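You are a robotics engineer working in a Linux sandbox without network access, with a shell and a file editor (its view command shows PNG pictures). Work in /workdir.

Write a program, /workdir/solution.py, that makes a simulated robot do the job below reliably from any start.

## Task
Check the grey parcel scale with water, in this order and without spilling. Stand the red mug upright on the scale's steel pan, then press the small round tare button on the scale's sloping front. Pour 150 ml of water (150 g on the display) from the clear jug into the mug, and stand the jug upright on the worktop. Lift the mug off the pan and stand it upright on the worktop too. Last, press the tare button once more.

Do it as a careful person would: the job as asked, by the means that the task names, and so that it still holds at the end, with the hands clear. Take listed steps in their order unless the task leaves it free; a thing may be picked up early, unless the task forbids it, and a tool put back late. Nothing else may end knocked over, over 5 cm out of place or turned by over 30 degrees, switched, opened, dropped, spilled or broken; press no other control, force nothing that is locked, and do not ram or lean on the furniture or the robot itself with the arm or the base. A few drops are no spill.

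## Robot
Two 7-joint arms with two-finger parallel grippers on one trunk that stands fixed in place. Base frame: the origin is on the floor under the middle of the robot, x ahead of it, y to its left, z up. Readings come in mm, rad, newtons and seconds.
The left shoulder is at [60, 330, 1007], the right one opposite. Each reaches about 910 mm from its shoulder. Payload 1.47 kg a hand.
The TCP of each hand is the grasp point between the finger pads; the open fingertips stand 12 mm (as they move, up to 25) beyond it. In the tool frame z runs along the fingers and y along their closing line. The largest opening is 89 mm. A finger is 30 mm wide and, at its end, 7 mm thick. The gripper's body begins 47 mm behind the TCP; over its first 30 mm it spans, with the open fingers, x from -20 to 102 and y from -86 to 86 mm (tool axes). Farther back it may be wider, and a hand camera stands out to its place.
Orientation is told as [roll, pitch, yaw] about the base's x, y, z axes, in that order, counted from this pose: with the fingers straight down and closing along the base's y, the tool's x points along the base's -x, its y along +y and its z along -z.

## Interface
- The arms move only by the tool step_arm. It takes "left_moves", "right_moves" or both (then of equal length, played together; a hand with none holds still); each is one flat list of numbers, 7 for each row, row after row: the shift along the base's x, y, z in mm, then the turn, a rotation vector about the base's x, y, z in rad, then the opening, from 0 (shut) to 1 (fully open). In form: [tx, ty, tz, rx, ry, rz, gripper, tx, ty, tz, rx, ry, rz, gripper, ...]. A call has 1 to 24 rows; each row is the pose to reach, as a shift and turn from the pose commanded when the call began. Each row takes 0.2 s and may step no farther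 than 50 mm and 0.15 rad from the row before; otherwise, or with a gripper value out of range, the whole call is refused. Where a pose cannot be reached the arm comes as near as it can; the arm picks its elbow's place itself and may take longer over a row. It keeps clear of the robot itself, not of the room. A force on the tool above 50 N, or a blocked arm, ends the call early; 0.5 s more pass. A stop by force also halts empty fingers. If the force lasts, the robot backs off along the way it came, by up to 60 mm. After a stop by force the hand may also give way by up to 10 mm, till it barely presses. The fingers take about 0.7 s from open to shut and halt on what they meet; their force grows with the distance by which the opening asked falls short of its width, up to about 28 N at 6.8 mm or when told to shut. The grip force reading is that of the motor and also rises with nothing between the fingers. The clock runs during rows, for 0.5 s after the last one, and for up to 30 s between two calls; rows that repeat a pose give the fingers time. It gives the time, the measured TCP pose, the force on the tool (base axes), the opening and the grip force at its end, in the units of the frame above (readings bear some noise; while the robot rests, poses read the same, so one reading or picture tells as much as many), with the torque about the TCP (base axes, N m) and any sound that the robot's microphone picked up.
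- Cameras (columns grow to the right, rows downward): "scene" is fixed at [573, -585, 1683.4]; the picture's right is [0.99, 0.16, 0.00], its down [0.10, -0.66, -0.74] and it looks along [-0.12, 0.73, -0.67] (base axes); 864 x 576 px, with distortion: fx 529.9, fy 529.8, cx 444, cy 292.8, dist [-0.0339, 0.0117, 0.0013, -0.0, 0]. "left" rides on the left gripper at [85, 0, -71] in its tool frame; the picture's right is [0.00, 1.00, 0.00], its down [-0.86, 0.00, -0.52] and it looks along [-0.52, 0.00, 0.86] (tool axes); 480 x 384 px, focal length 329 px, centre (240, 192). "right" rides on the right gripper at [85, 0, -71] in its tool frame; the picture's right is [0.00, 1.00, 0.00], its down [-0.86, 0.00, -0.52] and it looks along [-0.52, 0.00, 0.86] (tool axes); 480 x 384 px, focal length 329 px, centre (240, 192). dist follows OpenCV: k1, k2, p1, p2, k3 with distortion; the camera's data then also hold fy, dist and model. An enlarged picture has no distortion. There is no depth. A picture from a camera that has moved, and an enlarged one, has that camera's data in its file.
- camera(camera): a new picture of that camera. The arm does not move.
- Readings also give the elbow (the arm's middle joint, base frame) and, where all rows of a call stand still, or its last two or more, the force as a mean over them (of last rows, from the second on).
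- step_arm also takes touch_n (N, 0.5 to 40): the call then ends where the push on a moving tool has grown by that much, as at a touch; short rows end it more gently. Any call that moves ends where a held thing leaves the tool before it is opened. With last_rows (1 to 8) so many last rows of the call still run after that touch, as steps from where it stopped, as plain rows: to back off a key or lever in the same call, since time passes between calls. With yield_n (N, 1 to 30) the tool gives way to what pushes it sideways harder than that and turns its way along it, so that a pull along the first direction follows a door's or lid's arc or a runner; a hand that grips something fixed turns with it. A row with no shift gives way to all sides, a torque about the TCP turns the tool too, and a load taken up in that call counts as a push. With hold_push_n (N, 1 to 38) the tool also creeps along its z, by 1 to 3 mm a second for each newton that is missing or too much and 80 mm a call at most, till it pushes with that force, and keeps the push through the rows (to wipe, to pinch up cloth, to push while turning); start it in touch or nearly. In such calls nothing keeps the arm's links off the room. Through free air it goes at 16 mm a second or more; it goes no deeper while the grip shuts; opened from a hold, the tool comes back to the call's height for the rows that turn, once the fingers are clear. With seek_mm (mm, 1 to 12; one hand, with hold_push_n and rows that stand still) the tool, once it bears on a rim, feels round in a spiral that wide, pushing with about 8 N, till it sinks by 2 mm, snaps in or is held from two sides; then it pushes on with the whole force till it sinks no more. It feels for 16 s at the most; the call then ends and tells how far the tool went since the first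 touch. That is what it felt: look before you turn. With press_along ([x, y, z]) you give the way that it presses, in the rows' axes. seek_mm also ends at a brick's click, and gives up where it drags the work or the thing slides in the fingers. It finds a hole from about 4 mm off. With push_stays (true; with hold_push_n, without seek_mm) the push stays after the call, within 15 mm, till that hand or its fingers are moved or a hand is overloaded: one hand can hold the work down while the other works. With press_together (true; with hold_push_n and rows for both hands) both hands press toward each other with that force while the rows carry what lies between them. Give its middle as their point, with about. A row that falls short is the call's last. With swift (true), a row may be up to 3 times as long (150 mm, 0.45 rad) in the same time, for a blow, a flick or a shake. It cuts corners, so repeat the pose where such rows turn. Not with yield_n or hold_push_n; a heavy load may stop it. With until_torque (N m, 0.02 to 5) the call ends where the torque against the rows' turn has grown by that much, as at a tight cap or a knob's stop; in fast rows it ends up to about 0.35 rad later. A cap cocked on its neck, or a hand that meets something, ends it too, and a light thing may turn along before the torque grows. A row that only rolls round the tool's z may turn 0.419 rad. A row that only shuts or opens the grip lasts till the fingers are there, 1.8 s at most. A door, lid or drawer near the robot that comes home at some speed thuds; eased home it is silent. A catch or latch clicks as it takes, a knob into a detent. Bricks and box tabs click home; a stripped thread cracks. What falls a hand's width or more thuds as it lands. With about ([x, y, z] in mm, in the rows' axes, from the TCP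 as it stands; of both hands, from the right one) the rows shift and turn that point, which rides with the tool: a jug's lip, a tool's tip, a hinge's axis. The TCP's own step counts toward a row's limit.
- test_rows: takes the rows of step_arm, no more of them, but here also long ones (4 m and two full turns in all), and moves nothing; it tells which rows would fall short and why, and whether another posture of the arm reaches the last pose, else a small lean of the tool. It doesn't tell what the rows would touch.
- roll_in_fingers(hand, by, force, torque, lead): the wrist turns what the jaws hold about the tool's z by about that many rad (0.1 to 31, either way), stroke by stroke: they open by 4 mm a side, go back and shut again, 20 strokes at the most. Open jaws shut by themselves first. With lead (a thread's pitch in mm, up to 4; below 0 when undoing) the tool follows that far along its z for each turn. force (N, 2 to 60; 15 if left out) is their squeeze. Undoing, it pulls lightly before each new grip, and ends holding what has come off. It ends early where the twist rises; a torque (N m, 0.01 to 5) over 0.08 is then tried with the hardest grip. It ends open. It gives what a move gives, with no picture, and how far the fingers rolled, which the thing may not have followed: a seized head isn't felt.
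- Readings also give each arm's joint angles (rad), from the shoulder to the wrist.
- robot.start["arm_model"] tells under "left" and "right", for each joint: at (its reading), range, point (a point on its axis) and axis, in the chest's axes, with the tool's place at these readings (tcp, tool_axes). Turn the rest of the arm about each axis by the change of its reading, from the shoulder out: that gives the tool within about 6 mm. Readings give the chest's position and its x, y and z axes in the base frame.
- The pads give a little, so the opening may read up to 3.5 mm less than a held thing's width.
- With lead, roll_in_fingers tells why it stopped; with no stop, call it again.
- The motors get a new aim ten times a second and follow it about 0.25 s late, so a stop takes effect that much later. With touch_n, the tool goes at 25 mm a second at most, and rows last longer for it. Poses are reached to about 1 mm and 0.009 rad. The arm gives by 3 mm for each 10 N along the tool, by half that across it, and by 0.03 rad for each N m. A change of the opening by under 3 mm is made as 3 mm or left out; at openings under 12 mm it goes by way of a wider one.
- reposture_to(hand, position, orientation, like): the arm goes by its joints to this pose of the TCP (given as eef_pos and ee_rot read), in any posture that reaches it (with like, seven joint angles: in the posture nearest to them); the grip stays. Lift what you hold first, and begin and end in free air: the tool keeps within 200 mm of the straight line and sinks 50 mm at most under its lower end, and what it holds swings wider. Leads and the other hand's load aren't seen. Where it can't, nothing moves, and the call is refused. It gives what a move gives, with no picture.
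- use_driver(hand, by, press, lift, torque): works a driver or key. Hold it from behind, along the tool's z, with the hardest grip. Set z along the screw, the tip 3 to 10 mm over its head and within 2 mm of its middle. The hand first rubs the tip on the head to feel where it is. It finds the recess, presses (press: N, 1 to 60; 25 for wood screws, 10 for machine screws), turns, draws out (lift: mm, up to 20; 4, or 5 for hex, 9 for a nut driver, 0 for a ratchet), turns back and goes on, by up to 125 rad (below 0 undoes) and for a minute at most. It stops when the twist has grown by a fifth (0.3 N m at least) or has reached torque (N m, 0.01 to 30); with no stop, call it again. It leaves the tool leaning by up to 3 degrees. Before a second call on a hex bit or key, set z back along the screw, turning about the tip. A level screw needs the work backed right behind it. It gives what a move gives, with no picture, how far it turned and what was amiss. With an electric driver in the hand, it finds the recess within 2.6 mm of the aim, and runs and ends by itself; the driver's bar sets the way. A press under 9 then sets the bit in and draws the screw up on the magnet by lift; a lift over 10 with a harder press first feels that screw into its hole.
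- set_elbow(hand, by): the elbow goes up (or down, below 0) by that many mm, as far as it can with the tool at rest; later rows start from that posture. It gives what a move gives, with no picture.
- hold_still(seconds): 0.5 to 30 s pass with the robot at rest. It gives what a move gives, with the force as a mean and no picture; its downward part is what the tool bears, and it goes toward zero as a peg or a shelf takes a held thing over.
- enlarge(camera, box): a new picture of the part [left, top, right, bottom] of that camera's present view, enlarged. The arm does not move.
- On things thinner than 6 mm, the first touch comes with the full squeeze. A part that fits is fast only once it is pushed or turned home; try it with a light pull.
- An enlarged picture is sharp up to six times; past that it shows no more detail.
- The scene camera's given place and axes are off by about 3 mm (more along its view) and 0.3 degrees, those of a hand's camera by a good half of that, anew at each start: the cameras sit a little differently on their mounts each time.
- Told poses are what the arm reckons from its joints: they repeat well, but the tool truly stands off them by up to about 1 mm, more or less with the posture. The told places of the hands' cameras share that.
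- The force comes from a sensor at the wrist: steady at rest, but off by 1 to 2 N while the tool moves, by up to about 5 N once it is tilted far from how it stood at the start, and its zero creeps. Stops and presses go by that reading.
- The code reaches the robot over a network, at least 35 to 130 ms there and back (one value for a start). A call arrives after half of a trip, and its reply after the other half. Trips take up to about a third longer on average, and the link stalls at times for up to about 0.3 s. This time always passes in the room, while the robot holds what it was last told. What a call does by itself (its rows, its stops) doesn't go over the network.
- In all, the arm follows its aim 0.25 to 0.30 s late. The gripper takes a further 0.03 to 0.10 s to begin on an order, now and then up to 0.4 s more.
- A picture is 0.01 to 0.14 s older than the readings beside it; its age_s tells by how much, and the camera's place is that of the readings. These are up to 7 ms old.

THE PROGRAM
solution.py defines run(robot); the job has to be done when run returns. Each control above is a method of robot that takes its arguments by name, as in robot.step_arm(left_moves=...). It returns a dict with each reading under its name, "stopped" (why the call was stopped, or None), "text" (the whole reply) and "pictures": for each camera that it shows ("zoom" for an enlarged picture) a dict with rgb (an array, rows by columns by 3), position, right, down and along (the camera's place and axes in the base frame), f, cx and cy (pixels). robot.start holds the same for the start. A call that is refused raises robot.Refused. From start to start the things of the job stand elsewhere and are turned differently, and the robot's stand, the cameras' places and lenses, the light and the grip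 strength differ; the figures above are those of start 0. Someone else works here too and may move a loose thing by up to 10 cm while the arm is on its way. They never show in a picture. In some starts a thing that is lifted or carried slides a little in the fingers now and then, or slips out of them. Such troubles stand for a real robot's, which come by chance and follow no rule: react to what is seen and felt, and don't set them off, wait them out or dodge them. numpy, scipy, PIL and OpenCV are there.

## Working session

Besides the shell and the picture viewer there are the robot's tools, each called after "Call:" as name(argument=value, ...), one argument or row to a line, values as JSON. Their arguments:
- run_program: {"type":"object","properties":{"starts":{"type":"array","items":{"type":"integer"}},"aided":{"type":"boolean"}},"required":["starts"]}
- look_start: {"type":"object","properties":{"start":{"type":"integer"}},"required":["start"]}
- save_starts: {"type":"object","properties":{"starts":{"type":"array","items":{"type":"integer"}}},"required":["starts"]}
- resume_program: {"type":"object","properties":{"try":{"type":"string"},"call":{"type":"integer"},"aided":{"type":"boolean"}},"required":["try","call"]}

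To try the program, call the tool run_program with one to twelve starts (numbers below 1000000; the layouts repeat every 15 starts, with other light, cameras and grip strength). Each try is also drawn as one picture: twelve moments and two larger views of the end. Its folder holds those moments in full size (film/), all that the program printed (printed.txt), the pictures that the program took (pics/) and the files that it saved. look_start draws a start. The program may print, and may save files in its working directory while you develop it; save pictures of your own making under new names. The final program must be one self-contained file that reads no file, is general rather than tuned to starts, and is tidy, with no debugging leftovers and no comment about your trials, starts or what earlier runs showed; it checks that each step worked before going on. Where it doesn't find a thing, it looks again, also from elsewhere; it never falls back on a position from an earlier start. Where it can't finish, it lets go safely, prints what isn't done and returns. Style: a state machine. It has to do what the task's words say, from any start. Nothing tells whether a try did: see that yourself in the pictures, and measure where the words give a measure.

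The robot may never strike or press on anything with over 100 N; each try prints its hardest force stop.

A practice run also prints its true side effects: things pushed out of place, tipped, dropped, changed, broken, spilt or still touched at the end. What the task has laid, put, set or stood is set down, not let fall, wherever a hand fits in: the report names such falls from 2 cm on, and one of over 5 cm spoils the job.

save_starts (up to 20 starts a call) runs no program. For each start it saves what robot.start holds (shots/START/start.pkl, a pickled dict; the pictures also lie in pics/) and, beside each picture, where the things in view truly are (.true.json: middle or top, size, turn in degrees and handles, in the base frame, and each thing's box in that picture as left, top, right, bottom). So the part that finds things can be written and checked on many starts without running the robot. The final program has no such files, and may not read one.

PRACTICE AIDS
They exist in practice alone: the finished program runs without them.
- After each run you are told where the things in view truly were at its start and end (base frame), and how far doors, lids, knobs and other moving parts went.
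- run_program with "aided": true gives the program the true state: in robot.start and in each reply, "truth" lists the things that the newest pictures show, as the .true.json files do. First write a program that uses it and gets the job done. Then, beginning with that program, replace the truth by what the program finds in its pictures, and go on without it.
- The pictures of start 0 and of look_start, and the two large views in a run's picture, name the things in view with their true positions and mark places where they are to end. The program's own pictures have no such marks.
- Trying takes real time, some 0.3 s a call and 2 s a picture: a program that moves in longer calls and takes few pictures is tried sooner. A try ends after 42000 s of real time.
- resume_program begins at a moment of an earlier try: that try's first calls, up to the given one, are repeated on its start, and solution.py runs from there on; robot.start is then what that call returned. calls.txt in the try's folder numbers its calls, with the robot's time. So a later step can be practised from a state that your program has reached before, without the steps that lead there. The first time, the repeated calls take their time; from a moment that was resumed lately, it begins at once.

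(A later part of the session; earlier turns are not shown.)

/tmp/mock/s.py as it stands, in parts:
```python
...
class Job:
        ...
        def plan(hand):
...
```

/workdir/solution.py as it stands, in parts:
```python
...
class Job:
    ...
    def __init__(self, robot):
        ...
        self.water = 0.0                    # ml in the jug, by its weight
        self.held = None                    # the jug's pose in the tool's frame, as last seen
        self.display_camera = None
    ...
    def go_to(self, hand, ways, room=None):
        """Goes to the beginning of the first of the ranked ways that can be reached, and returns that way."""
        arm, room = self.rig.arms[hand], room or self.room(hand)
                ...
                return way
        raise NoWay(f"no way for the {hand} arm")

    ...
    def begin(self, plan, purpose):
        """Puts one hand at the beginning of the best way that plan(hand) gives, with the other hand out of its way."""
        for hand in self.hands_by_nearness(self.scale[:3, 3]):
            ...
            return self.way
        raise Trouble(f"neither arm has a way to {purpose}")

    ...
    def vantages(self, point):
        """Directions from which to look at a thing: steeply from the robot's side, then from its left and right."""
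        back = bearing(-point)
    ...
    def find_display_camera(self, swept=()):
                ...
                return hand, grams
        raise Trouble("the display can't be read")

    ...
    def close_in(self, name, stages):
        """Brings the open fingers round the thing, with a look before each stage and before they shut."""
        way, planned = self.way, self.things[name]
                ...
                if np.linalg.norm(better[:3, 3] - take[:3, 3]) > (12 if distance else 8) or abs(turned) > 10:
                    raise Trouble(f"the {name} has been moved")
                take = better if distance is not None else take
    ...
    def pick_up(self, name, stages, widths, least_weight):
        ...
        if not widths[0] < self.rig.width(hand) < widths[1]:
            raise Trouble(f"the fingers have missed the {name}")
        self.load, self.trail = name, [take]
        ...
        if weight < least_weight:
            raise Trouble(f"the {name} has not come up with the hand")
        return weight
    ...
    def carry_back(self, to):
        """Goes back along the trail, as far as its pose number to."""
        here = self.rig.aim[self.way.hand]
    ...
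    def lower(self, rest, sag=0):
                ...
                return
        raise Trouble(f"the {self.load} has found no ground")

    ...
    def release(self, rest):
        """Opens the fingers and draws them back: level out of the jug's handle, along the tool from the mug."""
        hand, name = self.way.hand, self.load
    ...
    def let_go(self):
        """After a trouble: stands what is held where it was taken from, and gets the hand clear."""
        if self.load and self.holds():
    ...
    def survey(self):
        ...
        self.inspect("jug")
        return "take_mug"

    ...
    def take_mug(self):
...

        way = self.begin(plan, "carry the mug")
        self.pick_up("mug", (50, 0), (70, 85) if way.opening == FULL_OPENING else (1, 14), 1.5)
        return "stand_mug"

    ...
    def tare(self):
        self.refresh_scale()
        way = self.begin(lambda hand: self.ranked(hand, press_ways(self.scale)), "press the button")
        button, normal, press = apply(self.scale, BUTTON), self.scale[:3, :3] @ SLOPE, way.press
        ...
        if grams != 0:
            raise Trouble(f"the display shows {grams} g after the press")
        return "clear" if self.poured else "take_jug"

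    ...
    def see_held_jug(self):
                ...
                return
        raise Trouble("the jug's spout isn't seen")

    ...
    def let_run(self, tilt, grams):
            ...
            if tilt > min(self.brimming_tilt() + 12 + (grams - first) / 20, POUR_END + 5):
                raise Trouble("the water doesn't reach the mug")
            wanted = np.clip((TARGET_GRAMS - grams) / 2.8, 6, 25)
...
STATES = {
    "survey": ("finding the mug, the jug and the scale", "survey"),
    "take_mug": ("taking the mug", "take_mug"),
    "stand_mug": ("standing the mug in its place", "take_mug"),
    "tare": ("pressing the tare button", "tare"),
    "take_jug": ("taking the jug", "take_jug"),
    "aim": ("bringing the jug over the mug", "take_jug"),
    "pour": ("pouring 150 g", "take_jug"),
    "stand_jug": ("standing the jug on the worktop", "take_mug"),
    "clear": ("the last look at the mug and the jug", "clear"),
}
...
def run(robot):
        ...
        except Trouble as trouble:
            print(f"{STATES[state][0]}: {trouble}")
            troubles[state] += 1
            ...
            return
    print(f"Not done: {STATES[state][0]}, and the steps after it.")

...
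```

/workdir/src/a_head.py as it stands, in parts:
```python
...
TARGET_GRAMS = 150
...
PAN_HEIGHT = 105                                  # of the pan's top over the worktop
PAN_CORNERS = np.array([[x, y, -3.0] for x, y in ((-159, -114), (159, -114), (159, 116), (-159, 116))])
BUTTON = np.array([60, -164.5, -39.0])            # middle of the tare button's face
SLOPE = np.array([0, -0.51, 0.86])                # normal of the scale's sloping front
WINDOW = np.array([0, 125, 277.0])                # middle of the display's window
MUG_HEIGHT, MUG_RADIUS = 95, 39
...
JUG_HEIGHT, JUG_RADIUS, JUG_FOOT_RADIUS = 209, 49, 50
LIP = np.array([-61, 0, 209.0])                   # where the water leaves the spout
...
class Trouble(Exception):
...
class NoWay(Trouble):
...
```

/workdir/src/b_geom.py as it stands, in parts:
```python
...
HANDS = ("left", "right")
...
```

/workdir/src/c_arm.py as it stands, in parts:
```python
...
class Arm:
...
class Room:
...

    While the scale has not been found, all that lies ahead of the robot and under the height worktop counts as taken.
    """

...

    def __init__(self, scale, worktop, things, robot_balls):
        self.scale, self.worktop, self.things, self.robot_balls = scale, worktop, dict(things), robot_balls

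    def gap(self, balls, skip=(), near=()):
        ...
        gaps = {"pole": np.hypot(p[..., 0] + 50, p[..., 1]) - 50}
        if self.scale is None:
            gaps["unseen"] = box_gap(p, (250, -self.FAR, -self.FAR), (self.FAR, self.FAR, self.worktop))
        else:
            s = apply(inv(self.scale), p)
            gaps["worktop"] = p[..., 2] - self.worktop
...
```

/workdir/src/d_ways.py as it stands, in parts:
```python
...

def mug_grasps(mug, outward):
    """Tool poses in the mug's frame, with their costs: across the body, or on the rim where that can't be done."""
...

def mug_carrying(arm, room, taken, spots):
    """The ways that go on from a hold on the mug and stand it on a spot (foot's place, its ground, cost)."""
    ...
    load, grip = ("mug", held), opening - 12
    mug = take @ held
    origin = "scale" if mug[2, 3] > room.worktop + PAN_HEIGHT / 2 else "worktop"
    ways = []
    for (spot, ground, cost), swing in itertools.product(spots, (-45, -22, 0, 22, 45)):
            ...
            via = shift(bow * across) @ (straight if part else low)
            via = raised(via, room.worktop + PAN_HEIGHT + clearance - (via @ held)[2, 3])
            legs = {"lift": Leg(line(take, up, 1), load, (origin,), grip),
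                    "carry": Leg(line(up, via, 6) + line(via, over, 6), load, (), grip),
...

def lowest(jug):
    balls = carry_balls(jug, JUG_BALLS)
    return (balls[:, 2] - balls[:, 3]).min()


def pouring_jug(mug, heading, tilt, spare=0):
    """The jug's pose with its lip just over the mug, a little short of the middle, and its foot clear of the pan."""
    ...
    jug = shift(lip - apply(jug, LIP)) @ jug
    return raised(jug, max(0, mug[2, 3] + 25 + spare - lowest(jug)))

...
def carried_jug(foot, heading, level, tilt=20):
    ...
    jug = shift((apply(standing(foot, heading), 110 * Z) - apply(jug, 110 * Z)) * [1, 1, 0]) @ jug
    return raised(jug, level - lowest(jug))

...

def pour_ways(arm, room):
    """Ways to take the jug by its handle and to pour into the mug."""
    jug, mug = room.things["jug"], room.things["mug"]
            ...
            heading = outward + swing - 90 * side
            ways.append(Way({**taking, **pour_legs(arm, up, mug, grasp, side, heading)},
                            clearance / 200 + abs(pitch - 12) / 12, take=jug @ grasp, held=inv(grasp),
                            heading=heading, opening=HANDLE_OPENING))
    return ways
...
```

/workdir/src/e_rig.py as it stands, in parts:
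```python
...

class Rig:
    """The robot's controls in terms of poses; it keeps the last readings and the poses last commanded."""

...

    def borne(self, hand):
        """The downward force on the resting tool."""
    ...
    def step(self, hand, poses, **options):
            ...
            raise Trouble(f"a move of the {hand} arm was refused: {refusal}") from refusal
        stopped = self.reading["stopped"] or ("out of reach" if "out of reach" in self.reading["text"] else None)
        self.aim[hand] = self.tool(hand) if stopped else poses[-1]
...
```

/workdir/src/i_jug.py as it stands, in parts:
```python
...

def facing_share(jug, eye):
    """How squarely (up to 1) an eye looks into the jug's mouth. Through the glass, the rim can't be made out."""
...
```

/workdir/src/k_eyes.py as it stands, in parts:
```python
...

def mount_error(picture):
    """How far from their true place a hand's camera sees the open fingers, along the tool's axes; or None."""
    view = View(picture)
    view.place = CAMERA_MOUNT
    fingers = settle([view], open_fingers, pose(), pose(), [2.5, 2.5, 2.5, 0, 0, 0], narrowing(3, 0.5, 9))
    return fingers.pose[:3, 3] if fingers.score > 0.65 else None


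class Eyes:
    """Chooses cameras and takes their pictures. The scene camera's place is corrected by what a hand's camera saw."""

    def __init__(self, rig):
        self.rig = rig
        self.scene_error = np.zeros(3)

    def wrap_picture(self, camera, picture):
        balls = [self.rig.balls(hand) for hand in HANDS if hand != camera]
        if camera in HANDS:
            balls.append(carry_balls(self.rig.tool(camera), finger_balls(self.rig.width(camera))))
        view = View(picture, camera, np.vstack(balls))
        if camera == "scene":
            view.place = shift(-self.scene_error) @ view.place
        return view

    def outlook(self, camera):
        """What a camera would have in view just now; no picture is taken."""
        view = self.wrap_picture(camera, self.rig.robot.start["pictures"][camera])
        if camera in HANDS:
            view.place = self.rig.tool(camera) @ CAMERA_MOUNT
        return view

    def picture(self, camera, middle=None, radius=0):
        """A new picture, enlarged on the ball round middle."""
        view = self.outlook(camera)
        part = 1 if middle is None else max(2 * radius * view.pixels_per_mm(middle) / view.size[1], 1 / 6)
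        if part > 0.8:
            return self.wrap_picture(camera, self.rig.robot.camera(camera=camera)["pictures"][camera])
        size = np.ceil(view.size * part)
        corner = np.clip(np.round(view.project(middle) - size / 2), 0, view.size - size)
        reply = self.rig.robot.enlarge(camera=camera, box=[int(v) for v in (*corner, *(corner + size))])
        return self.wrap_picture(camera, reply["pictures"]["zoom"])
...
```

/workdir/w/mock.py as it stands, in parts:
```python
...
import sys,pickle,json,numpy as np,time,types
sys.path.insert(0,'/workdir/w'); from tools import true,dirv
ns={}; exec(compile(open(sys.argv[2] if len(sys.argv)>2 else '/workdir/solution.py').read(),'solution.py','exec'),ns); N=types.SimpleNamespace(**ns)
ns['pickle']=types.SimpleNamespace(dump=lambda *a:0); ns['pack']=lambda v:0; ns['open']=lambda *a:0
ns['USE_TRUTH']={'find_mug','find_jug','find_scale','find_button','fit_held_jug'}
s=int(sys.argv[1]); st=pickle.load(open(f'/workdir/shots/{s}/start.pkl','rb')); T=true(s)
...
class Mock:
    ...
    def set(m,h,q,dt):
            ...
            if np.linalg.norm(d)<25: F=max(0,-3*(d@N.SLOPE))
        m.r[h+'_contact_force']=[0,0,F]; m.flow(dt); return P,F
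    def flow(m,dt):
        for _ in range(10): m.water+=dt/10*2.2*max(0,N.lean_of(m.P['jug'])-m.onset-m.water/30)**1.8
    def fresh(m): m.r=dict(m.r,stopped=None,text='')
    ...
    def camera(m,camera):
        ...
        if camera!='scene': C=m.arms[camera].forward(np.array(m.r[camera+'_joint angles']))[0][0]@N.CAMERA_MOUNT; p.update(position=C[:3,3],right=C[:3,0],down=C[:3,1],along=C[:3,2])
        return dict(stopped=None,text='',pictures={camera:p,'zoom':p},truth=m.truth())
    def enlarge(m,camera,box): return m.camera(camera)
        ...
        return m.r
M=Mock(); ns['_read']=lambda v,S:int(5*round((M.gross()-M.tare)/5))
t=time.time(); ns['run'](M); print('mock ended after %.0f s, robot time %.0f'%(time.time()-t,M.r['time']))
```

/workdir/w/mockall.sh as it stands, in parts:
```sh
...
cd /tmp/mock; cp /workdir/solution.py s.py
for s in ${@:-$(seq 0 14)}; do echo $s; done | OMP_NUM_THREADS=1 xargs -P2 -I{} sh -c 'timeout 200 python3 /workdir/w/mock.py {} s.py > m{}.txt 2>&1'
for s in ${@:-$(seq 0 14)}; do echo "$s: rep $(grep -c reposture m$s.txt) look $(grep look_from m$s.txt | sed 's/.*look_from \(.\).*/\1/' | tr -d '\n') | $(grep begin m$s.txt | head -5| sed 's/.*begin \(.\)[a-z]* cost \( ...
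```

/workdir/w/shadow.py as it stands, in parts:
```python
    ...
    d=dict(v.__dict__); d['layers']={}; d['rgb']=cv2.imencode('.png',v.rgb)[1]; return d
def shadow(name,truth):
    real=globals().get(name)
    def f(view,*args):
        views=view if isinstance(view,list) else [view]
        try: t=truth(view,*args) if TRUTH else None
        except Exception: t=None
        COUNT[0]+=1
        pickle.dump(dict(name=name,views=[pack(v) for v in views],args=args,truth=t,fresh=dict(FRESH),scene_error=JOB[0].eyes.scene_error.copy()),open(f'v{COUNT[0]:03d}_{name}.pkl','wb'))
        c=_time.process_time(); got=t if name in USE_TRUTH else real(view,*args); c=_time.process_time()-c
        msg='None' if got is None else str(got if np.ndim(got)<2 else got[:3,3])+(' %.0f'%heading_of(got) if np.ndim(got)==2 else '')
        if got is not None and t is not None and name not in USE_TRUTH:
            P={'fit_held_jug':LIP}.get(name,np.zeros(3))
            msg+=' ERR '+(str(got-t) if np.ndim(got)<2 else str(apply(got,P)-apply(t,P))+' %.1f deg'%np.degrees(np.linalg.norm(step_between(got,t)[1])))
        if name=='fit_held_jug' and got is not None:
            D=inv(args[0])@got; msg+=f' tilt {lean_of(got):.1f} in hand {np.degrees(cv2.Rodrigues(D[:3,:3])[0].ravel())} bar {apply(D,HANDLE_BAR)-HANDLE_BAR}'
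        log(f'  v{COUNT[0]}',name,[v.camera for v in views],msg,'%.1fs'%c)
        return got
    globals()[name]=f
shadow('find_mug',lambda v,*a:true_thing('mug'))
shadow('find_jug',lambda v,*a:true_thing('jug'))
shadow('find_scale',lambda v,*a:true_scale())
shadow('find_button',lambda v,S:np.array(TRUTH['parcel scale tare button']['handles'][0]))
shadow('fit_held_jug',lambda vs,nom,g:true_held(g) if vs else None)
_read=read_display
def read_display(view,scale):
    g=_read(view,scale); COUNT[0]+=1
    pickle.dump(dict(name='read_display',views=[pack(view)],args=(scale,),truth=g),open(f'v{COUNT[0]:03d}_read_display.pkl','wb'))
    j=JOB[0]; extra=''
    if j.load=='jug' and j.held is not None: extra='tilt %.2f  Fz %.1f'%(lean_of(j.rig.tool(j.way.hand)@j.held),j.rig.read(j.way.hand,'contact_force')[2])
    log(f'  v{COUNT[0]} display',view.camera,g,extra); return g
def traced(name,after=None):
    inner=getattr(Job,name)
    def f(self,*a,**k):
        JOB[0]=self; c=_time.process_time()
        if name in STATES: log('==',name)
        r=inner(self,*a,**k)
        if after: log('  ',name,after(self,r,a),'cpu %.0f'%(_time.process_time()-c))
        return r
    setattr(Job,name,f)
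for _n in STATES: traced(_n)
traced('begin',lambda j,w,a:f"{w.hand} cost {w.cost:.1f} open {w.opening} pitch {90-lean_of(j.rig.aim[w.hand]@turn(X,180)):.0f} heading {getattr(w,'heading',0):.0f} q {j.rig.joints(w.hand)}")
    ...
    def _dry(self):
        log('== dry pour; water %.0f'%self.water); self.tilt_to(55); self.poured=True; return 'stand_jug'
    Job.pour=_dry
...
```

```bash
cd /workdir && cp -r src src_old && python3 - <<'E'
import sys; sys.path.insert(0,'/workdir/w')
from ed import *
# ---- room
sub('src/c_arm.py','''    While the scale has not been found, all that lies ahead of the robot and under the height worktop counts as taken.
''','''    All that lies ahead of the robot and under the height unseen counts as taken, while things are yet to be found.
''')
sub('src/c_arm.py','''    def __init__(self, scale, worktop, things, robot_balls):
        self.scale, self.worktop, self.things, self.robot_balls = scale, worktop, dict(things), robot_balls
''','''    def __init__(self, scale, worktop, unseen, things, robot_balls):
        self.scale, self.worktop, self.unseen = scale, worktop, unseen
        self.things, self.robot_balls = dict(things), robot_balls
''')
sub('src/c_arm.py','''        if self.scale is None:
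            gaps["unseen"] = box_gap(p, (250, -self.FAR, -self.FAR), (self.FAR, self.FAR, self.worktop))
        else:
''','''        if self.unseen is not None:
            gaps["unseen"] = box_gap(p, (250, -self.FAR, -self.FAR), (self.FAR, self.FAR, self.unseen))
        if self.scale is not None:
''')
# ---- ways
between('src/d_ways.py','def mug_grasps(','def mug_carrying(','''def mug_grasp(heading, pitch, camera, place):
    """The tool's pose in the mug's frame. It points along the heading, which is counted from the mug's handle."""
    return turn(Z, heading) @ shift(place) @ turn(Y, pitch) @ facing(X, camera * Z, (-3, 0, 0))


def mug_grasps(mug, outward):
    """Grasps with their heading, opening and cost: across the body, or on the rim where that can't be done."""
    body = (MUG_HEIGHT - 20) * Z
    if is_lying(mug):
        # From above, and so that the fingers end short of the handle, which lies on the ground.
        for heading, pitch in itertools.product((-48, -42, 42, 48), (15, 24, 33)):
            yield mug_grasp(heading, pitch, 1, body - 8 * Z), heading, FULL_OPENING, abs(pitch - 24) / 30
        return
    for (pitch, camera), swing in itertools.product(((15, 1), (30, 1), (45, 1), (60, 1), (72, 1), (84, 1), (75, -1)),
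                                                    range(-90, 91, 15)):
        heading = wrap(outward + swing - heading_of(mug))
        cost = abs(swing) / 200 + abs(pitch - 55) / 60
        # The mug's handle has to be beyond the fingers, or under a steep hand.
        if abs(heading) < 57 or (pitch >= 45 and abs(heading) > 125 + max(0, 72 - pitch) / 2):
            yield mug_grasp(heading, pitch, camera, body), heading, FULL_OPENING, cost
        for side in (1, -1):
            if pitch >= 60 and abs(wrap(heading + 90 * side)) > 55:
                rim = (0, side * (MUG_RADIUS - 2), MUG_HEIGHT - 10)
                yield mug_grasp(heading, pitch, camera, rim), heading, RIM_OPENING, cost + 1.5


def ground_under(room, mug):
    return "scale" if mug[2, 3] > room.worktop + 0.7 * PAN_HEIGHT else "worktop"


def mug_taking(arm, room):
    """Ways to get hold of the mug."""
    mug = room.things["mug"]
    touches = ("mug", ground_under(room, mug)) if is_lying(mug) else ("mug",)
    ways = []
    for grasp, heading, opening, cost in mug_grasps(mug, bearing(mug[:3, 3] - arm.shoulder)):
        take, entry = mug @ grasp, back_off(mug @ grasp, STAND_OFF)
        legs = {"enter": Leg([entry], opening=opening), "reach": Leg(line(entry, take, 3), None, touches, opening)}
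        if take[2, 2] < -0.8 or not is_lying(mug):
            ways.append(Way(legs, cost, take=take, held=inv(grasp), heading=heading, opening=opening))
    return ways


''')
sub('src/d_ways.py','''    mug = take @ held
    origin = "scale" if mug[2, 3] > room.worktop + PAN_HEIGHT / 2 else "worktop"
''','''    origin = ground_under(room, take @ held)
''')
sub('src/d_ways.py','''            via = raised(via, room.worktop + PAN_HEIGHT + clearance - (via @ held)[2, 3])
''','''            via = raised(via, room.worktop + PAN_HEIGHT + clearance - lowest(via @ held, MUG_BALLS))
''')
sub('src/d_ways.py','''def lowest(jug):
    balls = carry_balls(jug, JUG_BALLS)
    return (balls[:, 2] - balls[:, 3]).min()


''','')
sub('src/d_ways.py','''def mug_grasp(heading''','''def lowest(T, balls):
    return (apply(T, balls[:, :3])[:, 2] - balls[:, 3]).min()


def mug_grasp(heading''')
sub('src/d_ways.py','spare - lowest(jug))','spare - lowest(jug, JUG_BALLS))')
sub('src/d_ways.py','level - lowest(jug))','level - lowest(jug, JUG_BALLS))')
sub('src/d_ways.py','''def pour_ways(arm, room):
    """Ways to take the jug by its handle and to pour into the mug."""''','''def pour_ways(arm, room, eye):
    """Ways to take the jug by its handle and to pour into the mug, best with the jug's mouth toward the eye."""''')
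sub('src/d_ways.py','''            ways.append(Way({**taking, **pour_legs(arm, up, mug, grasp, side, heading)},
                            clearance / 200 + abs(pitch - 12) / 12, take=jug @ grasp, held=inv(grasp),
                            heading=heading, opening=HANDLE_OPENING))''','''            unwatched = squareness(pouring_jug(mug, heading, 60), eye) < 0.45
            ways.append(Way({**taking, **pour_legs(arm, up, mug, grasp, side, heading)},
                            clearance / 200 + abs(pitch - 12) / 12 + unwatched, take=jug @ grasp, held=inv(grasp),
                            heading=heading, opening=HANDLE_OPENING))''')
sub('src/i_jug.py','def facing_share(','def squareness(')
# ---- eyes
between('src/k_eyes.py','def mount_error(',None,'''def mount_error(picture):
    """How far from their true place a hand's camera sees the open fingers, along the tool's axes."""
    view = View(picture)
    view.place = CAMERA_MOUNT
    fingers = settle([view], open_fingers, pose(), pose(), [2.5, 2.5, 2.5, 0, 0, 0], narrowing(3, 0.5, 9))
    return fingers.pose[:3, 3] * (fingers.score > 0.65)


class Eyes:
    """Chooses cameras and takes their pictures, with the cameras' places corrected for how they sit on their mounts."""

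    def __init__(self, rig):
        self.rig, self.first = rig, rig.robot.start["pictures"]
        self.mount_errors = {hand: mount_error(self.first[hand]) for hand in HANDS}
        self.scene_error = np.zeros(3)      # learnt from things that a hand's camera has seen as well

    def wrap_picture(self, camera, picture, blinds=()):
        balls = [self.rig.balls(hand) for hand in HANDS if hand != camera]
        if camera in HANDS:
            balls.append(carry_balls(self.rig.tool(camera), finger_balls(self.rig.width(camera))))
        view = View(picture, camera, np.vstack([*balls, *blinds]))
        error = self.rig.tool(camera)[:3, :3] @ self.mount_errors[camera] if camera in HANDS else self.scene_error
        view.place = shift(-error) @ view.place
        return view

    def outlook(self, camera, blinds=()):
        """What a camera would have in view just now; no picture is taken."""
        view = self.wrap_picture(camera, self.first[camera], blinds)
        if camera in HANDS:
            view.place = self.rig.tool(camera) @ CAMERA_MOUNT
        return view

    def picture(self, camera, middle=None, radius=0, blinds=()):
        """A new picture, enlarged on the ball round middle."""
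        view = self.outlook(camera)
        part = 1 if middle is None else max(2 * radius * view.pixels_per_mm(middle) / view.size[1], 1 / 6)
        if part > 0.8:
            return self.wrap_picture(camera, self.rig.photograph(camera), blinds)
        size = np.ceil(view.size * part)
        corner = np.clip(np.round(view.project(middle) - size / 2), 0, view.size - size)
        return self.wrap_picture(camera, self.rig.photograph(camera, [int(v) for v in (*corner, *(corner + size))]), blinds)

    def pictures(self, points, radius, least=0.4, cameras=CAMERAS, blinds=()):
        """Pictures from the cameras that see enough of the points, best first, each taken only when asked for."""
        middle = points.mean(0)
        shares = {camera: self.outlook(camera, blinds).sees(points, spare=-8).mean() for camera in cameras}
        near = {camera: min(self.outlook(camera).pixels_per_mm(middle), 1.0) for camera in cameras}
        for camera in sorted(cameras, key=lambda c: -shares[c] ** 2 * near[c]):
            if shares[camera] >= least:
                yield self.picture(camera, middle, radius, blinds)

    def grams(self, camera, scale):
        return read_display(self.picture(camera, apply(scale, WINDOW), 65), scale)


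''')
sub('src/e_rig.py','''    def borne(self, hand):''','''    def photograph(self, camera, box=None):
        reply = self.robot.enlarge(camera=camera, box=box) if box else self.robot.camera(camera=camera)
        self.reading = {**self.reading, **reply}
        return reply["pictures"]["zoom" if box else camera]

    def borne(self, hand):''')
E
cat > src/m_job.py <<'E'
# ---------------------------------------------------------------- knowing where things are

RIMS = {"mug": circle(MUG_RADIUS, MUG_HEIGHT, 24), "jug": circle(JUG_RADIUS, JUG_HEIGHT, 24)}
TEXT_POINTS = WINDOW + np.array([[x, 0, z] for x in (-50, -17, 17, 50) for z in (-16, 16)])


def vantages(point):
    """Directions from which to look at a thing: steeply from the robot's side, then from its left and right."""
    back = bearing(-point)
    return [apply(turn(Z, back + swing) @ turn(Y, -height), X) for swing, height in ((0, 62), (70, 55), (-70, 55))]


def turned_by(before, after):
    """Degrees by which a standing or lying thing has turned about the vertical."""
    axis = 2 if is_lying(before) else 0
    return wrap(bearing(after[:3, axis]) - bearing(before[:3, axis]))


class Workplace:
    """What is known of the things, the looks that keep it up to date, and the free hands' moves between them."""

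    def __init__(self, robot):
        self.rig = Rig(robot)
        self.eyes = Eyes(self.rig)
        self.scale, self.worktop = None, None
        self.unseen = min(self.rig.tool(hand)[2, 3] for hand in HANDS) - 70
        self.things = {}                    # poses of the mug and the jug, while no hand holds them
        self.measured = set()               # those of them whose pose a hand's camera gave
        self.parked = set()
        self.busy = None                    # the hand that is at work and can't go to look

    def room(self, hand, swept=()):
        others = np.vstack([self.rig.balls(other(hand)), *swept]) + [0, 0, 0, 15]
        return Room(self.scale, self.worktop, self.unseen, self.things, others)

    def ranked(self, hand, ways, room=None):
        return rank_ways(self.rig.arms[hand], hand, room or self.room(hand), ways, self.rig.joints(hand))

    def go_to(self, hand, ways, room=None):
        """Goes to the beginning of the first of the ranked ways that can be reached, and returns that way."""
        arm, room = self.rig.arms[hand], room or self.room(hand)
        for way in ways[:4]:
            def will_do(q, caution=1.0):
                return np.abs(q - way.posture).max() < 0.8 and bool(rank_ways(arm, hand, room, [way], q, True, caution))

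            self.parked.discard(hand)
            self.rig.grip(hand, min(way.opening, self.rig.opening[hand]))
            try:
                self.rig.go_to_posture(hand, room, way.posture, will_do)
            except NoWay:
                continue
            if will_do(self.rig.joints(hand), 0.3):
                self.rig.grip(hand, way.opening)
                return way
        raise NoWay(f"no way for the {hand} arm")

    def park(self, hand, swept=()):
        if hand not in self.parked:
            room = self.room(hand, swept)
            self.go_to(hand, self.ranked(hand, rest_ways(self.rig.arms[hand]), room), room)
            self.parked.add(hand)

    def hands_by_nearness(self, point):
        return sorted(HANDS, key=lambda hand: np.linalg.norm(self.rig.arms[hand].shoulder - point))

    def look_from(self, points, toward, distances, skip, cone=30, swept=()):
        """Takes a free hand to where its camera sees the points, and returns the hand; or None."""
        for hand in (hand for hand in self.hands_by_nearness(points.mean(0)) if hand != self.busy):
            if not self.busy:
                self.park(other(hand))
            room = self.room(hand, swept)
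            ways = look_ways(room, points, toward, distances, (*skip, "unseen"), cone)
            try:
                self.go_to(hand, self.ranked(hand, ways, room), room)
            except NoWay:
                continue
            return hand
        return None

    def recognise(self, name, view, wide=False, slack=4):
        if name == "jug":
            return find_jug(view, self.things[name], 420 if wide else 130)
        return find_mug(view, (self.worktop, self.scale[2, 3]), slack, self.things[name])

    def glance(self, name, cameras=CAMERAS, least=0.4, blinds=(), slack=4, doubt=8):
        """Looks for the thing with the cameras as they are, and tells whether one finds it.

        Where the scene camera sees it within doubt mm of where a hand's camera did, it is the camera that is off.
        """
        known = self.things[name]
        for view in self.eyes.pictures(apply(known, RIMS[name]), 210, least, cameras, blinds):
            seen = self.recognise(name, view, slack=slack)
            if seen is None:
                continue
            if view.camera in HANDS:
                self.things[name], self.measured = seen, self.measured | {name}
            elif name in self.measured and np.linalg.norm(seen[:3, 3] - known[:3, 3]) < doubt:
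                self.eyes.scene_error += seen[:3, 3] - known[:3, 3]
            else:
                self.things[name], self.measured = seen, self.measured - {name}
            return True
        return False

    def inspect(self, name, swept=(), slack=4):
        """Looks closely at the thing with a free hand's camera, from one side after the other till it is found."""
        rim = apply(self.things[name], RIMS[name][::3] * [1.9, 1.9, 1])
        for toward, distances in zip(vantages(rim.mean(0)), ((300, 380), (380, 460), (380, 460))):
            hand = self.look_from(rim, toward, distances, (name, "worktop"), swept=swept)
            if hand and self.glance(name, (hand,), blinds=swept, slack=slack):
                return True
        return False

    def search(self, finder, name, middle):
        """Searches whole pictures: the scene camera's, then the hands' from round about the point middle."""
        found = finder(self.eyes.picture("scene"))
        for aside, side in ((0, 0), (0, 1), (0, 2), (250, 0), (-250, 0)):
            if found is None:
                spot = middle + aside * Y
                hand = self.look_from(spot[None], vantages(spot)[side], (420, 500, 580), tuple(self.things))
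                found = hand and finder(self.eyes.picture(hand))
        if found is None:
            raise Trouble(f"the {name} isn't found")
        return found

    def find(self, name, closely=False):
        """The thing's pose: by a glance, else by a close look, else by a search of the worktop."""
        if not (not closely and self.glance(name) or self.inspect(name) or closely and self.glance(name)):
            self.things[name] = self.search(lambda view: self.recognise(name, view, True), name,
                                            apply(self.things[name], RIMS[name].mean(0)))
            self.measured.discard(name)
        return self.things[name]

    def confirm(self, name, blinds=()):
        """Makes sure that the thing has not been moved, as far as it is in view; tells whether it is."""
        before = self.things[name]
        seen = self.glance(name, blinds=blinds)
        if np.linalg.norm(self.things[name][:3, 3] - before[:3, 3]) > 20:
            raise Trouble(f"the {name} has been moved")
        return seen

    def refresh_scale(self):
        """Finds the scale anew in the scene camera's picture, as far as the arms leave it in view."""
        for view in self.eyes.pictures(apply(self.scale, PAN_CORNERS), 330, 0.5, ("scene",)):
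            start = raised(self.scale, self.worktop + PAN_HEIGHT - self.scale[2, 3])
            fit = best_fit([fit_scale(view, start, 4)], 0.6, 0.5)
            seen = fit.pose if fit else find_scale(view, raised(start, -PAN_HEIGHT)[:3, 3], 4)
            self.scale = self.scale if seen is None else seen

    def find_display_camera(self, swept=()):
        """A camera that reads the display past the balls in swept, and the reading."""
        text, front = apply(self.scale, TEXT_POINTS), -self.scale[:3, 1]
        for camera in (camera for camera in CAMERAS if camera != self.busy):
            view = self.eyes.outlook(camera, swept)
            clear = camera == "scene" or not swept or ball_gap(self.rig.balls(camera)[None], np.vstack(swept))[0] > 20
            if clear and unit(view.eye - text.mean(0)) @ front > 0.35 and view.sees(text, spare=12).all():
                grams = self.eyes.grams(camera, self.scale)
                if grams is not None:
                    return camera, grams
        for swing, rise, cone in ((0, 0.3, 55), (40, 0.6, 40), (-40, 0.6, 40)):
            toward = apply(turn(Z, swing), front) + rise * Z
            hand = self.look_from(text, toward, (450, 600, 750, 900), ("display", "post", "wall"), cone, swept)
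            grams = self.eyes.grams(hand, self.scale) if hand else None
            if grams is not None:
                return hand, grams
        raise Trouble("the display can't be read")

    def find_everything(self):
        """The first survey. The mug gives the worktop's height and the scene camera's error, which the glass needs."""
        shoulders = np.mean([arm.shoulder for arm in self.rig.arms.values()], 0)
        grounds = shoulders[2] + np.arange(-370, 100, 60)
        mug = self.search(lambda view: find_mug(view, grounds, 25), "mug", shoulders + 550 * X)
        for view in self.eyes.pictures(apply(mug, RIMS["mug"]), 130, cameras=("scene",)):
            mug = next(T for T in (find_mug(view, mug[2, 3] + np.array([-40, 0, 40]), 25), mug) if T is not None)
        self.scale = self.search(lambda view: find_scale(view, mug[:3, 3], 20), "scale", mug[:3, 3] + 150 * X)
        self.things, self.worktop = {"mug": mug}, self.scale[2, 3] - PAN_HEIGHT
        self.unseen = min(self.unseen, self.worktop + JUG_HEIGHT + 10)
        if not self.inspect("mug", slack=12):
            raise Trouble("the mug isn't seen from near by")
        self.worktop = self.things["mug"][2, 3]
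        self.glance("mug", ("scene",), doubt=25)
        self.refresh_scale()
        front = shift(apply(self.scale, [0, -300, 0]) * [1, 1, 0] + self.worktop * Z)
        self.things["jug"] = self.search(lambda view: find_jug(view, front, 420), "jug", apply(front, 150 * Z))
        self.find("jug", closely=True)
        self.unseen = None


# ---------------------------------------------------------------- taking and setting down

HELD_WIDTHS = {FULL_OPENING: (70, 85), RIM_OPENING: (1, 16), HANDLE_OPENING: (9, 28)}   # by the opening before
UPRIGHT_SAG, TILTED_SAG = 13, 4.5   # degrees by which the jug sags in the fingers


class Handling(Workplace):
    """The work of the busy hand."""

    def __init__(self, robot):
        super().__init__(robot)
        self.way = None                     # the way that the hand is on
        self.retreat = None                 # the shift that gets it clear, while it is close to something
        self.load = None                    # name of what it holds
        self.trail = []                     # the poses through which it has carried that
        self.unladen = 0.0                  # its force reading without the load

    def begin(self, plan, purpose):
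        """Puts one hand at the beginning of the best way that plan(hand) gives, with the other hand out of its way."""
        for hand in self.hands_by_nearness(self.scale[:3, 3]):
            self.park(other(hand))
            try:
                self.way = self.go_to(hand, plan(hand))
            except NoWay:
                continue
            self.busy = hand
            return self.way
        raise Trouble(f"neither arm has a way to {purpose}")

    def draw_back(self):
        hand, retreat = self.busy, self.retreat
        self.busy, self.retreat = None, None
        stopped = self.rig.follow(hand, [retreat @ self.rig.aim[hand]], mm=15)
        if stopped and stopped != OUT_OF_REACH:
            raise Trouble(f"the {hand} hand can't draw back: {stopped}")

    def close_in(self, name):
        """Brings the open fingers round the thing, with a look before each stage and before they shut."""
        way, planned = self.way, self.things[name]
        if not self.glance(name, least=0.25):
            if not self.inspect(name):
                raise Trouble(f"the {name} isn't where it was")
            self.park(other(way.hand))
        self.confirm("jug" if name == "mug" else "mug")
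        take, round_ = way.take, name == "mug" and not is_lying(planned)
        for distance in (50, 0, None):
            seen = self.things[name]
            turned = turned_by(planned, seen)
            better = shift(seen[:3, 3] - planned[:3, 3]) @ turn(Z, 0 if round_ else turned, planned[:3, 3]) @ way.take
            if (np.linalg.norm(better[:3, 3] - take[:3, 3]) > (8 if distance is None else 12)
                    or abs(turned) > (25 if round_ else 10) or is_lying(seen) != is_lying(planned)):
                raise Trouble(f"the {name} has been moved")
            if distance is not None:
                take, self.retreat = better, shift(-(STAND_OFF - distance) * better[:3, 2])
                self.rig.move(way.hand, [back_off(take, distance)], mm=8, touch_n=4)
                self.glance(name, least=0.25)
        return take

    def pick_up(self, name, least_weight):
        """Takes and lifts the thing, and returns its weight."""
        hand = self.busy
        self.unladen = self.rig.borne(hand)
        take = self.close_in(name)
        self.rig.grip(hand, 0)
        if not self.holds():
            raise Trouble(f"the fingers have missed the {name}")
        self.load, self.trail = name, [take]
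        del self.things[name]
        self.carry([raised(take, 15), *self.way.legs["lift"].poses[name == "jug":]], mm=10, degrees=2)
        weight = self.rig.borne(hand) - self.unladen
        if weight < least_weight:
            raise Trouble(f"the {name} has not come up with the hand")
        return weight

    def holds(self):
        least, most = HELD_WIDTHS[self.way.opening]
        return least < self.rig.width(self.busy) < most

    def check_hold(self, stopped):
        """Raises a Trouble after a move that was stopped, or on which the load was lost."""
        if stopped:
            self.rig.wait(0.5)
        if not self.holds() or "left the tool" in (stopped or ""):
            name = self.load
            self.release()
            raise Trouble(f"the {name} has slipped out of the fingers")
        if stopped:
            raise Trouble(f"the {self.busy} arm stopped with the {self.load}: {stopped}")

    def carry(self, poses, **pace):
        self.trail += poses
        self.check_hold(self.rig.follow(self.busy, poses, **pace))

    def carry_back(self, to):
        """Goes back along the trail, as far as its pose number to."""
        here = self.rig.aim[self.busy]
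        apart = [np.linalg.norm(d) + 300 * np.linalg.norm(w) for d, w in (step_between(here, T) for T in self.trail)]
        back = self.trail[to:max(int(np.argmin(apart)), to) + 1][::-1]
        self.check_hold(self.rig.follow(self.busy, back, mm=18, degrees=3))
        self.trail = self.trail[:to + 1]

    def set_down(self, rest):
        """Lowers the load to about the tool pose rest, till the ground bears it, and lets go of it.

        The jug is tipped back by as much as it sags, which is less as the ground takes it over.
        """
        hand, held, share = self.busy, self.way.held, 1.0
        sag = UPRIGHT_SAG if self.load == "jug" else 0

        def tool(height):
            return raised(rest @ held @ turn(Y, sag * share, HANDLE_BAR) @ inv(held), height)

        self.check_hold(self.rig.follow(hand, [tool(38)], mm=10, degrees=2))
        weight = max(self.rig.borne(hand) - self.unladen, 2.0)
        for height in (*range(34, 18, -4), *range(18, -25, -2)):
            self.check_hold(self.rig.step(hand, [tool(height)]))
            share = min(share, (-self.rig.read(hand, "contact_force")[2] - self.unladen) / weight)
            if share < 0.05:
                return self.release()
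        raise Trouble(f"the {self.load} has found no ground")

    def put_back(self):
        self.carry_back(2)
        self.set_down(self.trail[0])

    def release(self):
        """Opens the fingers and draws them back: level out of the jug's handle, along the tool from the mug."""
        hand, name, here = self.busy, self.load, self.rig.aim[self.busy]
        thing = here @ self.way.held
        over_pan = np.all(np.abs(apply(inv(self.scale), thing[:3, 3])[:2]) < PAN_CORNERS[2, :2])
        ground = self.scale[2, 3] if over_pan else self.worktop
        self.things[name], self.load = standing([*thing[:2, 3], ground], heading_of(thing)), None
        self.measured.discard(name)
        self.rig.grip(hand, LOOSE_OPENING if name == "jug" else self.way.opening)
        out = -45 * unit(here[:3, 2] * [1, 1, name == "mug"])
        self.retreat = shift(-STAND_OFF * here[:3, 2] - out)
        if self.rig.follow(hand, [shift(out) @ here], mm=5, touch_n=6):
            # A finger has caught on the thing: it is brought back to the middle of its play.
            self.glance(name, least=0.25)
            aside = (self.things[name] @ inv(self.way.held) - here)[:3, 3] @ here[:3, 1]
            middle = here @ shift(0, np.clip(aside, -10, 10), 0)
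            self.rig.follow(hand, [middle, shift(out) @ middle], mm=5, touch_n=12)
        self.draw_back()

    def let_go(self):
        """After a trouble: stands what is held where it was taken from, and gets the hand clear."""
        for _ in range(2):
            try:
                if self.load:
                    self.put_back()
            except Trouble as trouble:
                print(f"setting the load down: {trouble}")
        if self.load:
            self.release()
        if self.retreat is not None:
            self.rig.grip(self.busy, self.way.opening)
            self.draw_back()
        self.busy = None


# ---------------------------------------------------------------- the job

EMPTY_JUG_GRAMS = 890
WATER_HELD = ((0, 25, 75, 145, 235, 330, 440, 550, 790, 1160), (89, 86, 83, 80, 77, 74, 71, 68, 62, 50))  # ml at tilts
ML_PER_DEGREE = 30
AFTER_RUN = 3.5                     # grams that still arrive when the jug is righted
TOLERANCE = 5                       # one step of the display


class Job(Handling):
    """The states. Each does its step, checks it and returns the name of the next state."""

    def __init__(self, robot):
        super().__init__(robot)
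        self.mug_home = None                # where the mug stood on the worktop
        self.held = None                    # the tilted jug's pose in the tool's frame, as last seen
        self.brimming = None                # the tilt at which the water in the jug is about to run
        self.display_camera = None
        self.tared, self.poured = False, False

    def survey(self):
        for hand in HANDS:
            self.park(hand)
        self.find_everything()
        self.mug_home = self.things["mug"][:3, 3]
        return "take_mug"

    # ------------------------------------------------ the mug

    def mug_is_placed(self):
        """Whether the mug stands upright where it belongs: on the pan, or after the pouring on the worktop."""
        x, y, z = apply(inv(self.scale), self.things["mug"][:3, 3])
        there = z < -PAN_HEIGHT / 2 if self.poured else abs(x) < 110 and -85 < y < 20 and abs(z) < 25
        return there and not is_lying(self.things["mug"])

    def mug_spots(self):
        """Places for the mug's foot, with their ground and cost."""
        on_pan = [(apply(self.scale, [x, y, 0]), "scale", cost) for x, y, cost in ((0, -40, 0), (60, -50, 0.6))]
        x, y, _ = apply(inv(self.scale), self.mug_home)
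        places = ((x, y, 0), (x, -320, 0.3), (x - 60, -300, 0.6), (150, -310, 0.8))
        on_worktop = [(np.array([*apply(self.scale, [x, y, 0])[:2], self.worktop]), "worktop", cost + 3 * (not self.poured))
                      for x, y, cost in places]
        return on_worktop if self.poured else on_pan + on_worktop * is_lying(self.things["mug"])

    def plan_mug_carrying(self, hand):
        arm, room = self.rig.arms[hand], self.room(hand)
        holds = self.ranked(hand, mug_taking(arm, room))
        for some in (holds[:12], holds[12:30], holds[30:70]):
            ways = self.ranked(hand, [way for hold in some for way in mug_carrying(arm, room, hold, self.mug_spots())])
            if ways:
                return ways
        return []

    def after_mug(self):
        return "take_jug" if self.tared and not self.poured else "tare"

    def take_mug(self):
        self.find("mug", closely="mug" not in self.measured)
        if self.mug_is_placed():
            return self.after_mug()
        self.begin(self.plan_mug_carrying, "carry the mug")
        self.pick_up("mug", 1.5)
        return "stand_mug"

    def stand_mug(self):
        self.carry(self.way.legs["carry"].poses, mm=20, degrees=4)
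        self.set_down(self.way.put)
        self.find("mug")
        return self.after_mug() if self.mug_is_placed() else "take_mug"

    # ------------------------------------------------ the button

    def tare(self):
        self.refresh_scale()
        way = self.begin(lambda hand: self.ranked(hand, press_ways(self.scale)), "press the button")
        button, normal, press = apply(self.scale, BUTTON), self.scale[:3, :3] @ SLOPE, way.press
        sightings = (find_button(view, self.scale) for view in self.eyes.pictures(button[None], 45, 1))
        press = shift(next((seen for seen in sightings if seen is not None), button) - button) @ press
        self.retreat = shift(self.rig.aim[way.hand][:3, 3] - way.press[:3, 3])
        self.rig.move(way.hand, [shift(15 * normal) @ press], mm=18, touch_n=8)
        for force in (6, 8, 10, 12):
            stopped = self.rig.follow(way.hand, [shift(-20 * normal) @ press], mm=2, touch_n=force)
            if not stopped or "click" in self.rig.reading["text"]:
                break
        self.draw_back()
        grams = self.find_display_camera()[1]
        if grams != 0:
            raise Trouble(f"the display shows {grams} g after the press")
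        self.tared = True
        return "clear" if self.poured else "take_jug"

    # ------------------------------------------------ the jug

    def take_jug(self):
        self.find("mug")
        if not self.mug_is_placed():
            return "take_mug"
        self.find("jug", closely=True)
        eye = self.eyes.outlook("scene").eye
        self.begin(lambda hand: self.ranked(hand, pour_ways(self.rig.arms[hand], self.room(hand), eye)), "pour")
        water = self.pick_up("jug", 6) / 9.81e-3 - EMPTY_JUG_GRAMS
        self.brimming = float(np.interp(water, *WATER_HELD))
        self.held = self.way.held @ turn(Y, -TILTED_SAG, HANDLE_BAR)
        return "aim"

    def held_jug(self):
        return self.rig.tool(self.busy) @ self.held

    def glance_at_held_jug(self):
        """Finds how the jug sits in the fingers, if a camera looks into its mouth; tells whether it did."""
        jug = self.held_jug()
        sag = turn(Y, np.interp(lean_of(jug), (0, 50), (TILTED_SAG - UPRIGHT_SAG, 0)), HANDLE_BAR)
        cameras = [c for c in ("scene", other(self.busy)) if squareness(jug @ sag, self.eyes.outlook(c).eye) > 0.3]
        for view in self.eyes.pictures(apply(jug @ sag, RIMS["jug"]), 110, 0.6, cameras):
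            seen = find_held_jug(view, jug @ sag)
            if seen is not None:
                self.held = inv(self.rig.tool(self.busy)) @ seen @ inv(sag)
                return True
        return False

    def inspect_held_jug(self):
        """The same, with the free hand's camera where the others don't show it."""
        if self.glance_at_held_jug():
            return True
        jug, swept = self.held_jug(), [carry_balls(self.held_jug(), JUG_BALLS[:24])]
        return any(self.look_from(apply(jug, RIMS["jug"][::3]), toward, (350, 460, 600), ("mug",), 42, swept)
                   and self.glance_at_held_jug() for toward in (jug[:3, 2], jug[:3, 2] + Z))

    def pouring_tool(self, tilt, spare=0):
        return pouring_jug(self.things["mug"], self.way.heading, tilt, spare) @ inv(self.held)

    def swept_by(self, poses):
        """Balls that cover the busy arm and the jug on their way through the tool poses."""
        arm = self.rig.arms[self.busy]
        tools, links = arm.balls(arm.track(poses, self.rig.joints(self.busy)))
        return [*links, *carry_balls(tools @ self.held, JUG_BALLS)]

    def aim(self):
        lifted = len(self.trail) - 1
        self.carry(self.way.legs["carry"].poses, mm=18, degrees=3)
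        jug = self.swept_by([self.rig.aim[self.busy]])[1:]
        if not self.confirm("mug", jug):
            self.inspect("mug", jug)
            self.park(other(self.busy), jug)
        if not self.mug_is_placed():
            raise Trouble("the mug has been moved")
        self.carry([self.pouring_tool(tilt, 25) for tilt in (46, 52)], mm=10, degrees=2)
        trail = self.trail
        for back_to in (len(trail) - 1, lifted + 7, lifted, 2):
            self.carry_back(back_to)
            if self.inspect_held_jug():
                break
            self.park(other(self.busy), self.swept_by(trail[back_to:back_to + 1])[1:])
        else:
            raise Trouble("the jug's spout isn't seen")
        if back_to < len(trail) - 1:
            self.park(other(self.busy), self.swept_by(trail[back_to:back_to + 1])[1:])
            self.carry(trail[back_to + 1:], mm=18, degrees=3)
        poses = [self.pouring_tool(tilt, 10) for tilt in (55, 60)] + [self.pouring_tool(tilt) for tilt in (70, 80, 90)]
        self.display_camera, _ = self.find_display_camera(self.swept_by(poses))
        self.carry([self.pouring_tool(min(61, self.brimming - 12), 8)], mm=10, degrees=2)
        return "pour"

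    def grams(self):
        for _ in range(4):
            grams = self.eyes.grams(self.display_camera, self.scale)
            if grams is not None:
                return grams
        raise Trouble("the display can't be read")

    def tilt_to(self, tilt, degrees=3.0):
        now = lean_of(self.rig.aim[self.busy] @ self.held)
        tilts = np.linspace(now, tilt, int(abs(tilt - now) / degrees) + 2)[1:]
        self.check_hold(self.rig.step(self.busy, [self.pouring_tool(t) for t in tilts]))

    def let_run(self):
        """Tilts the jug on, ever more slowly, till the water that is on its way makes up the rest."""
        tilt, readings = self.brimming - 2, []
        self.tilt_to(tilt)
        for _ in range(120):
            grams = self.grams()
            readings.append((self.rig.reading["time"], grams))
            times, amounts = (np.array(readings) - [readings[-1][0], 0]).T
            recent = times >= min(-2.2, times[-3:][0])
            flow, amount = np.polyfit(times[recent], amounts[recent], 1) if len(times) > 2 else (0, grams)
            missing = TARGET_GRAMS - AFTER_RUN - np.clip(amount, grams - TOLERANCE / 2, grams + TOLERANCE / 2)
            if missing <= 0:
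                break
            if tilt > min(self.brimming + 12 + (grams - amounts[0]) / 20, POUR_END + 5):
                raise Trouble("the water doesn't reach the mug")
            if missing > 1.4 * flow:
                wanted = np.clip(missing / 2.8, 5, 22)
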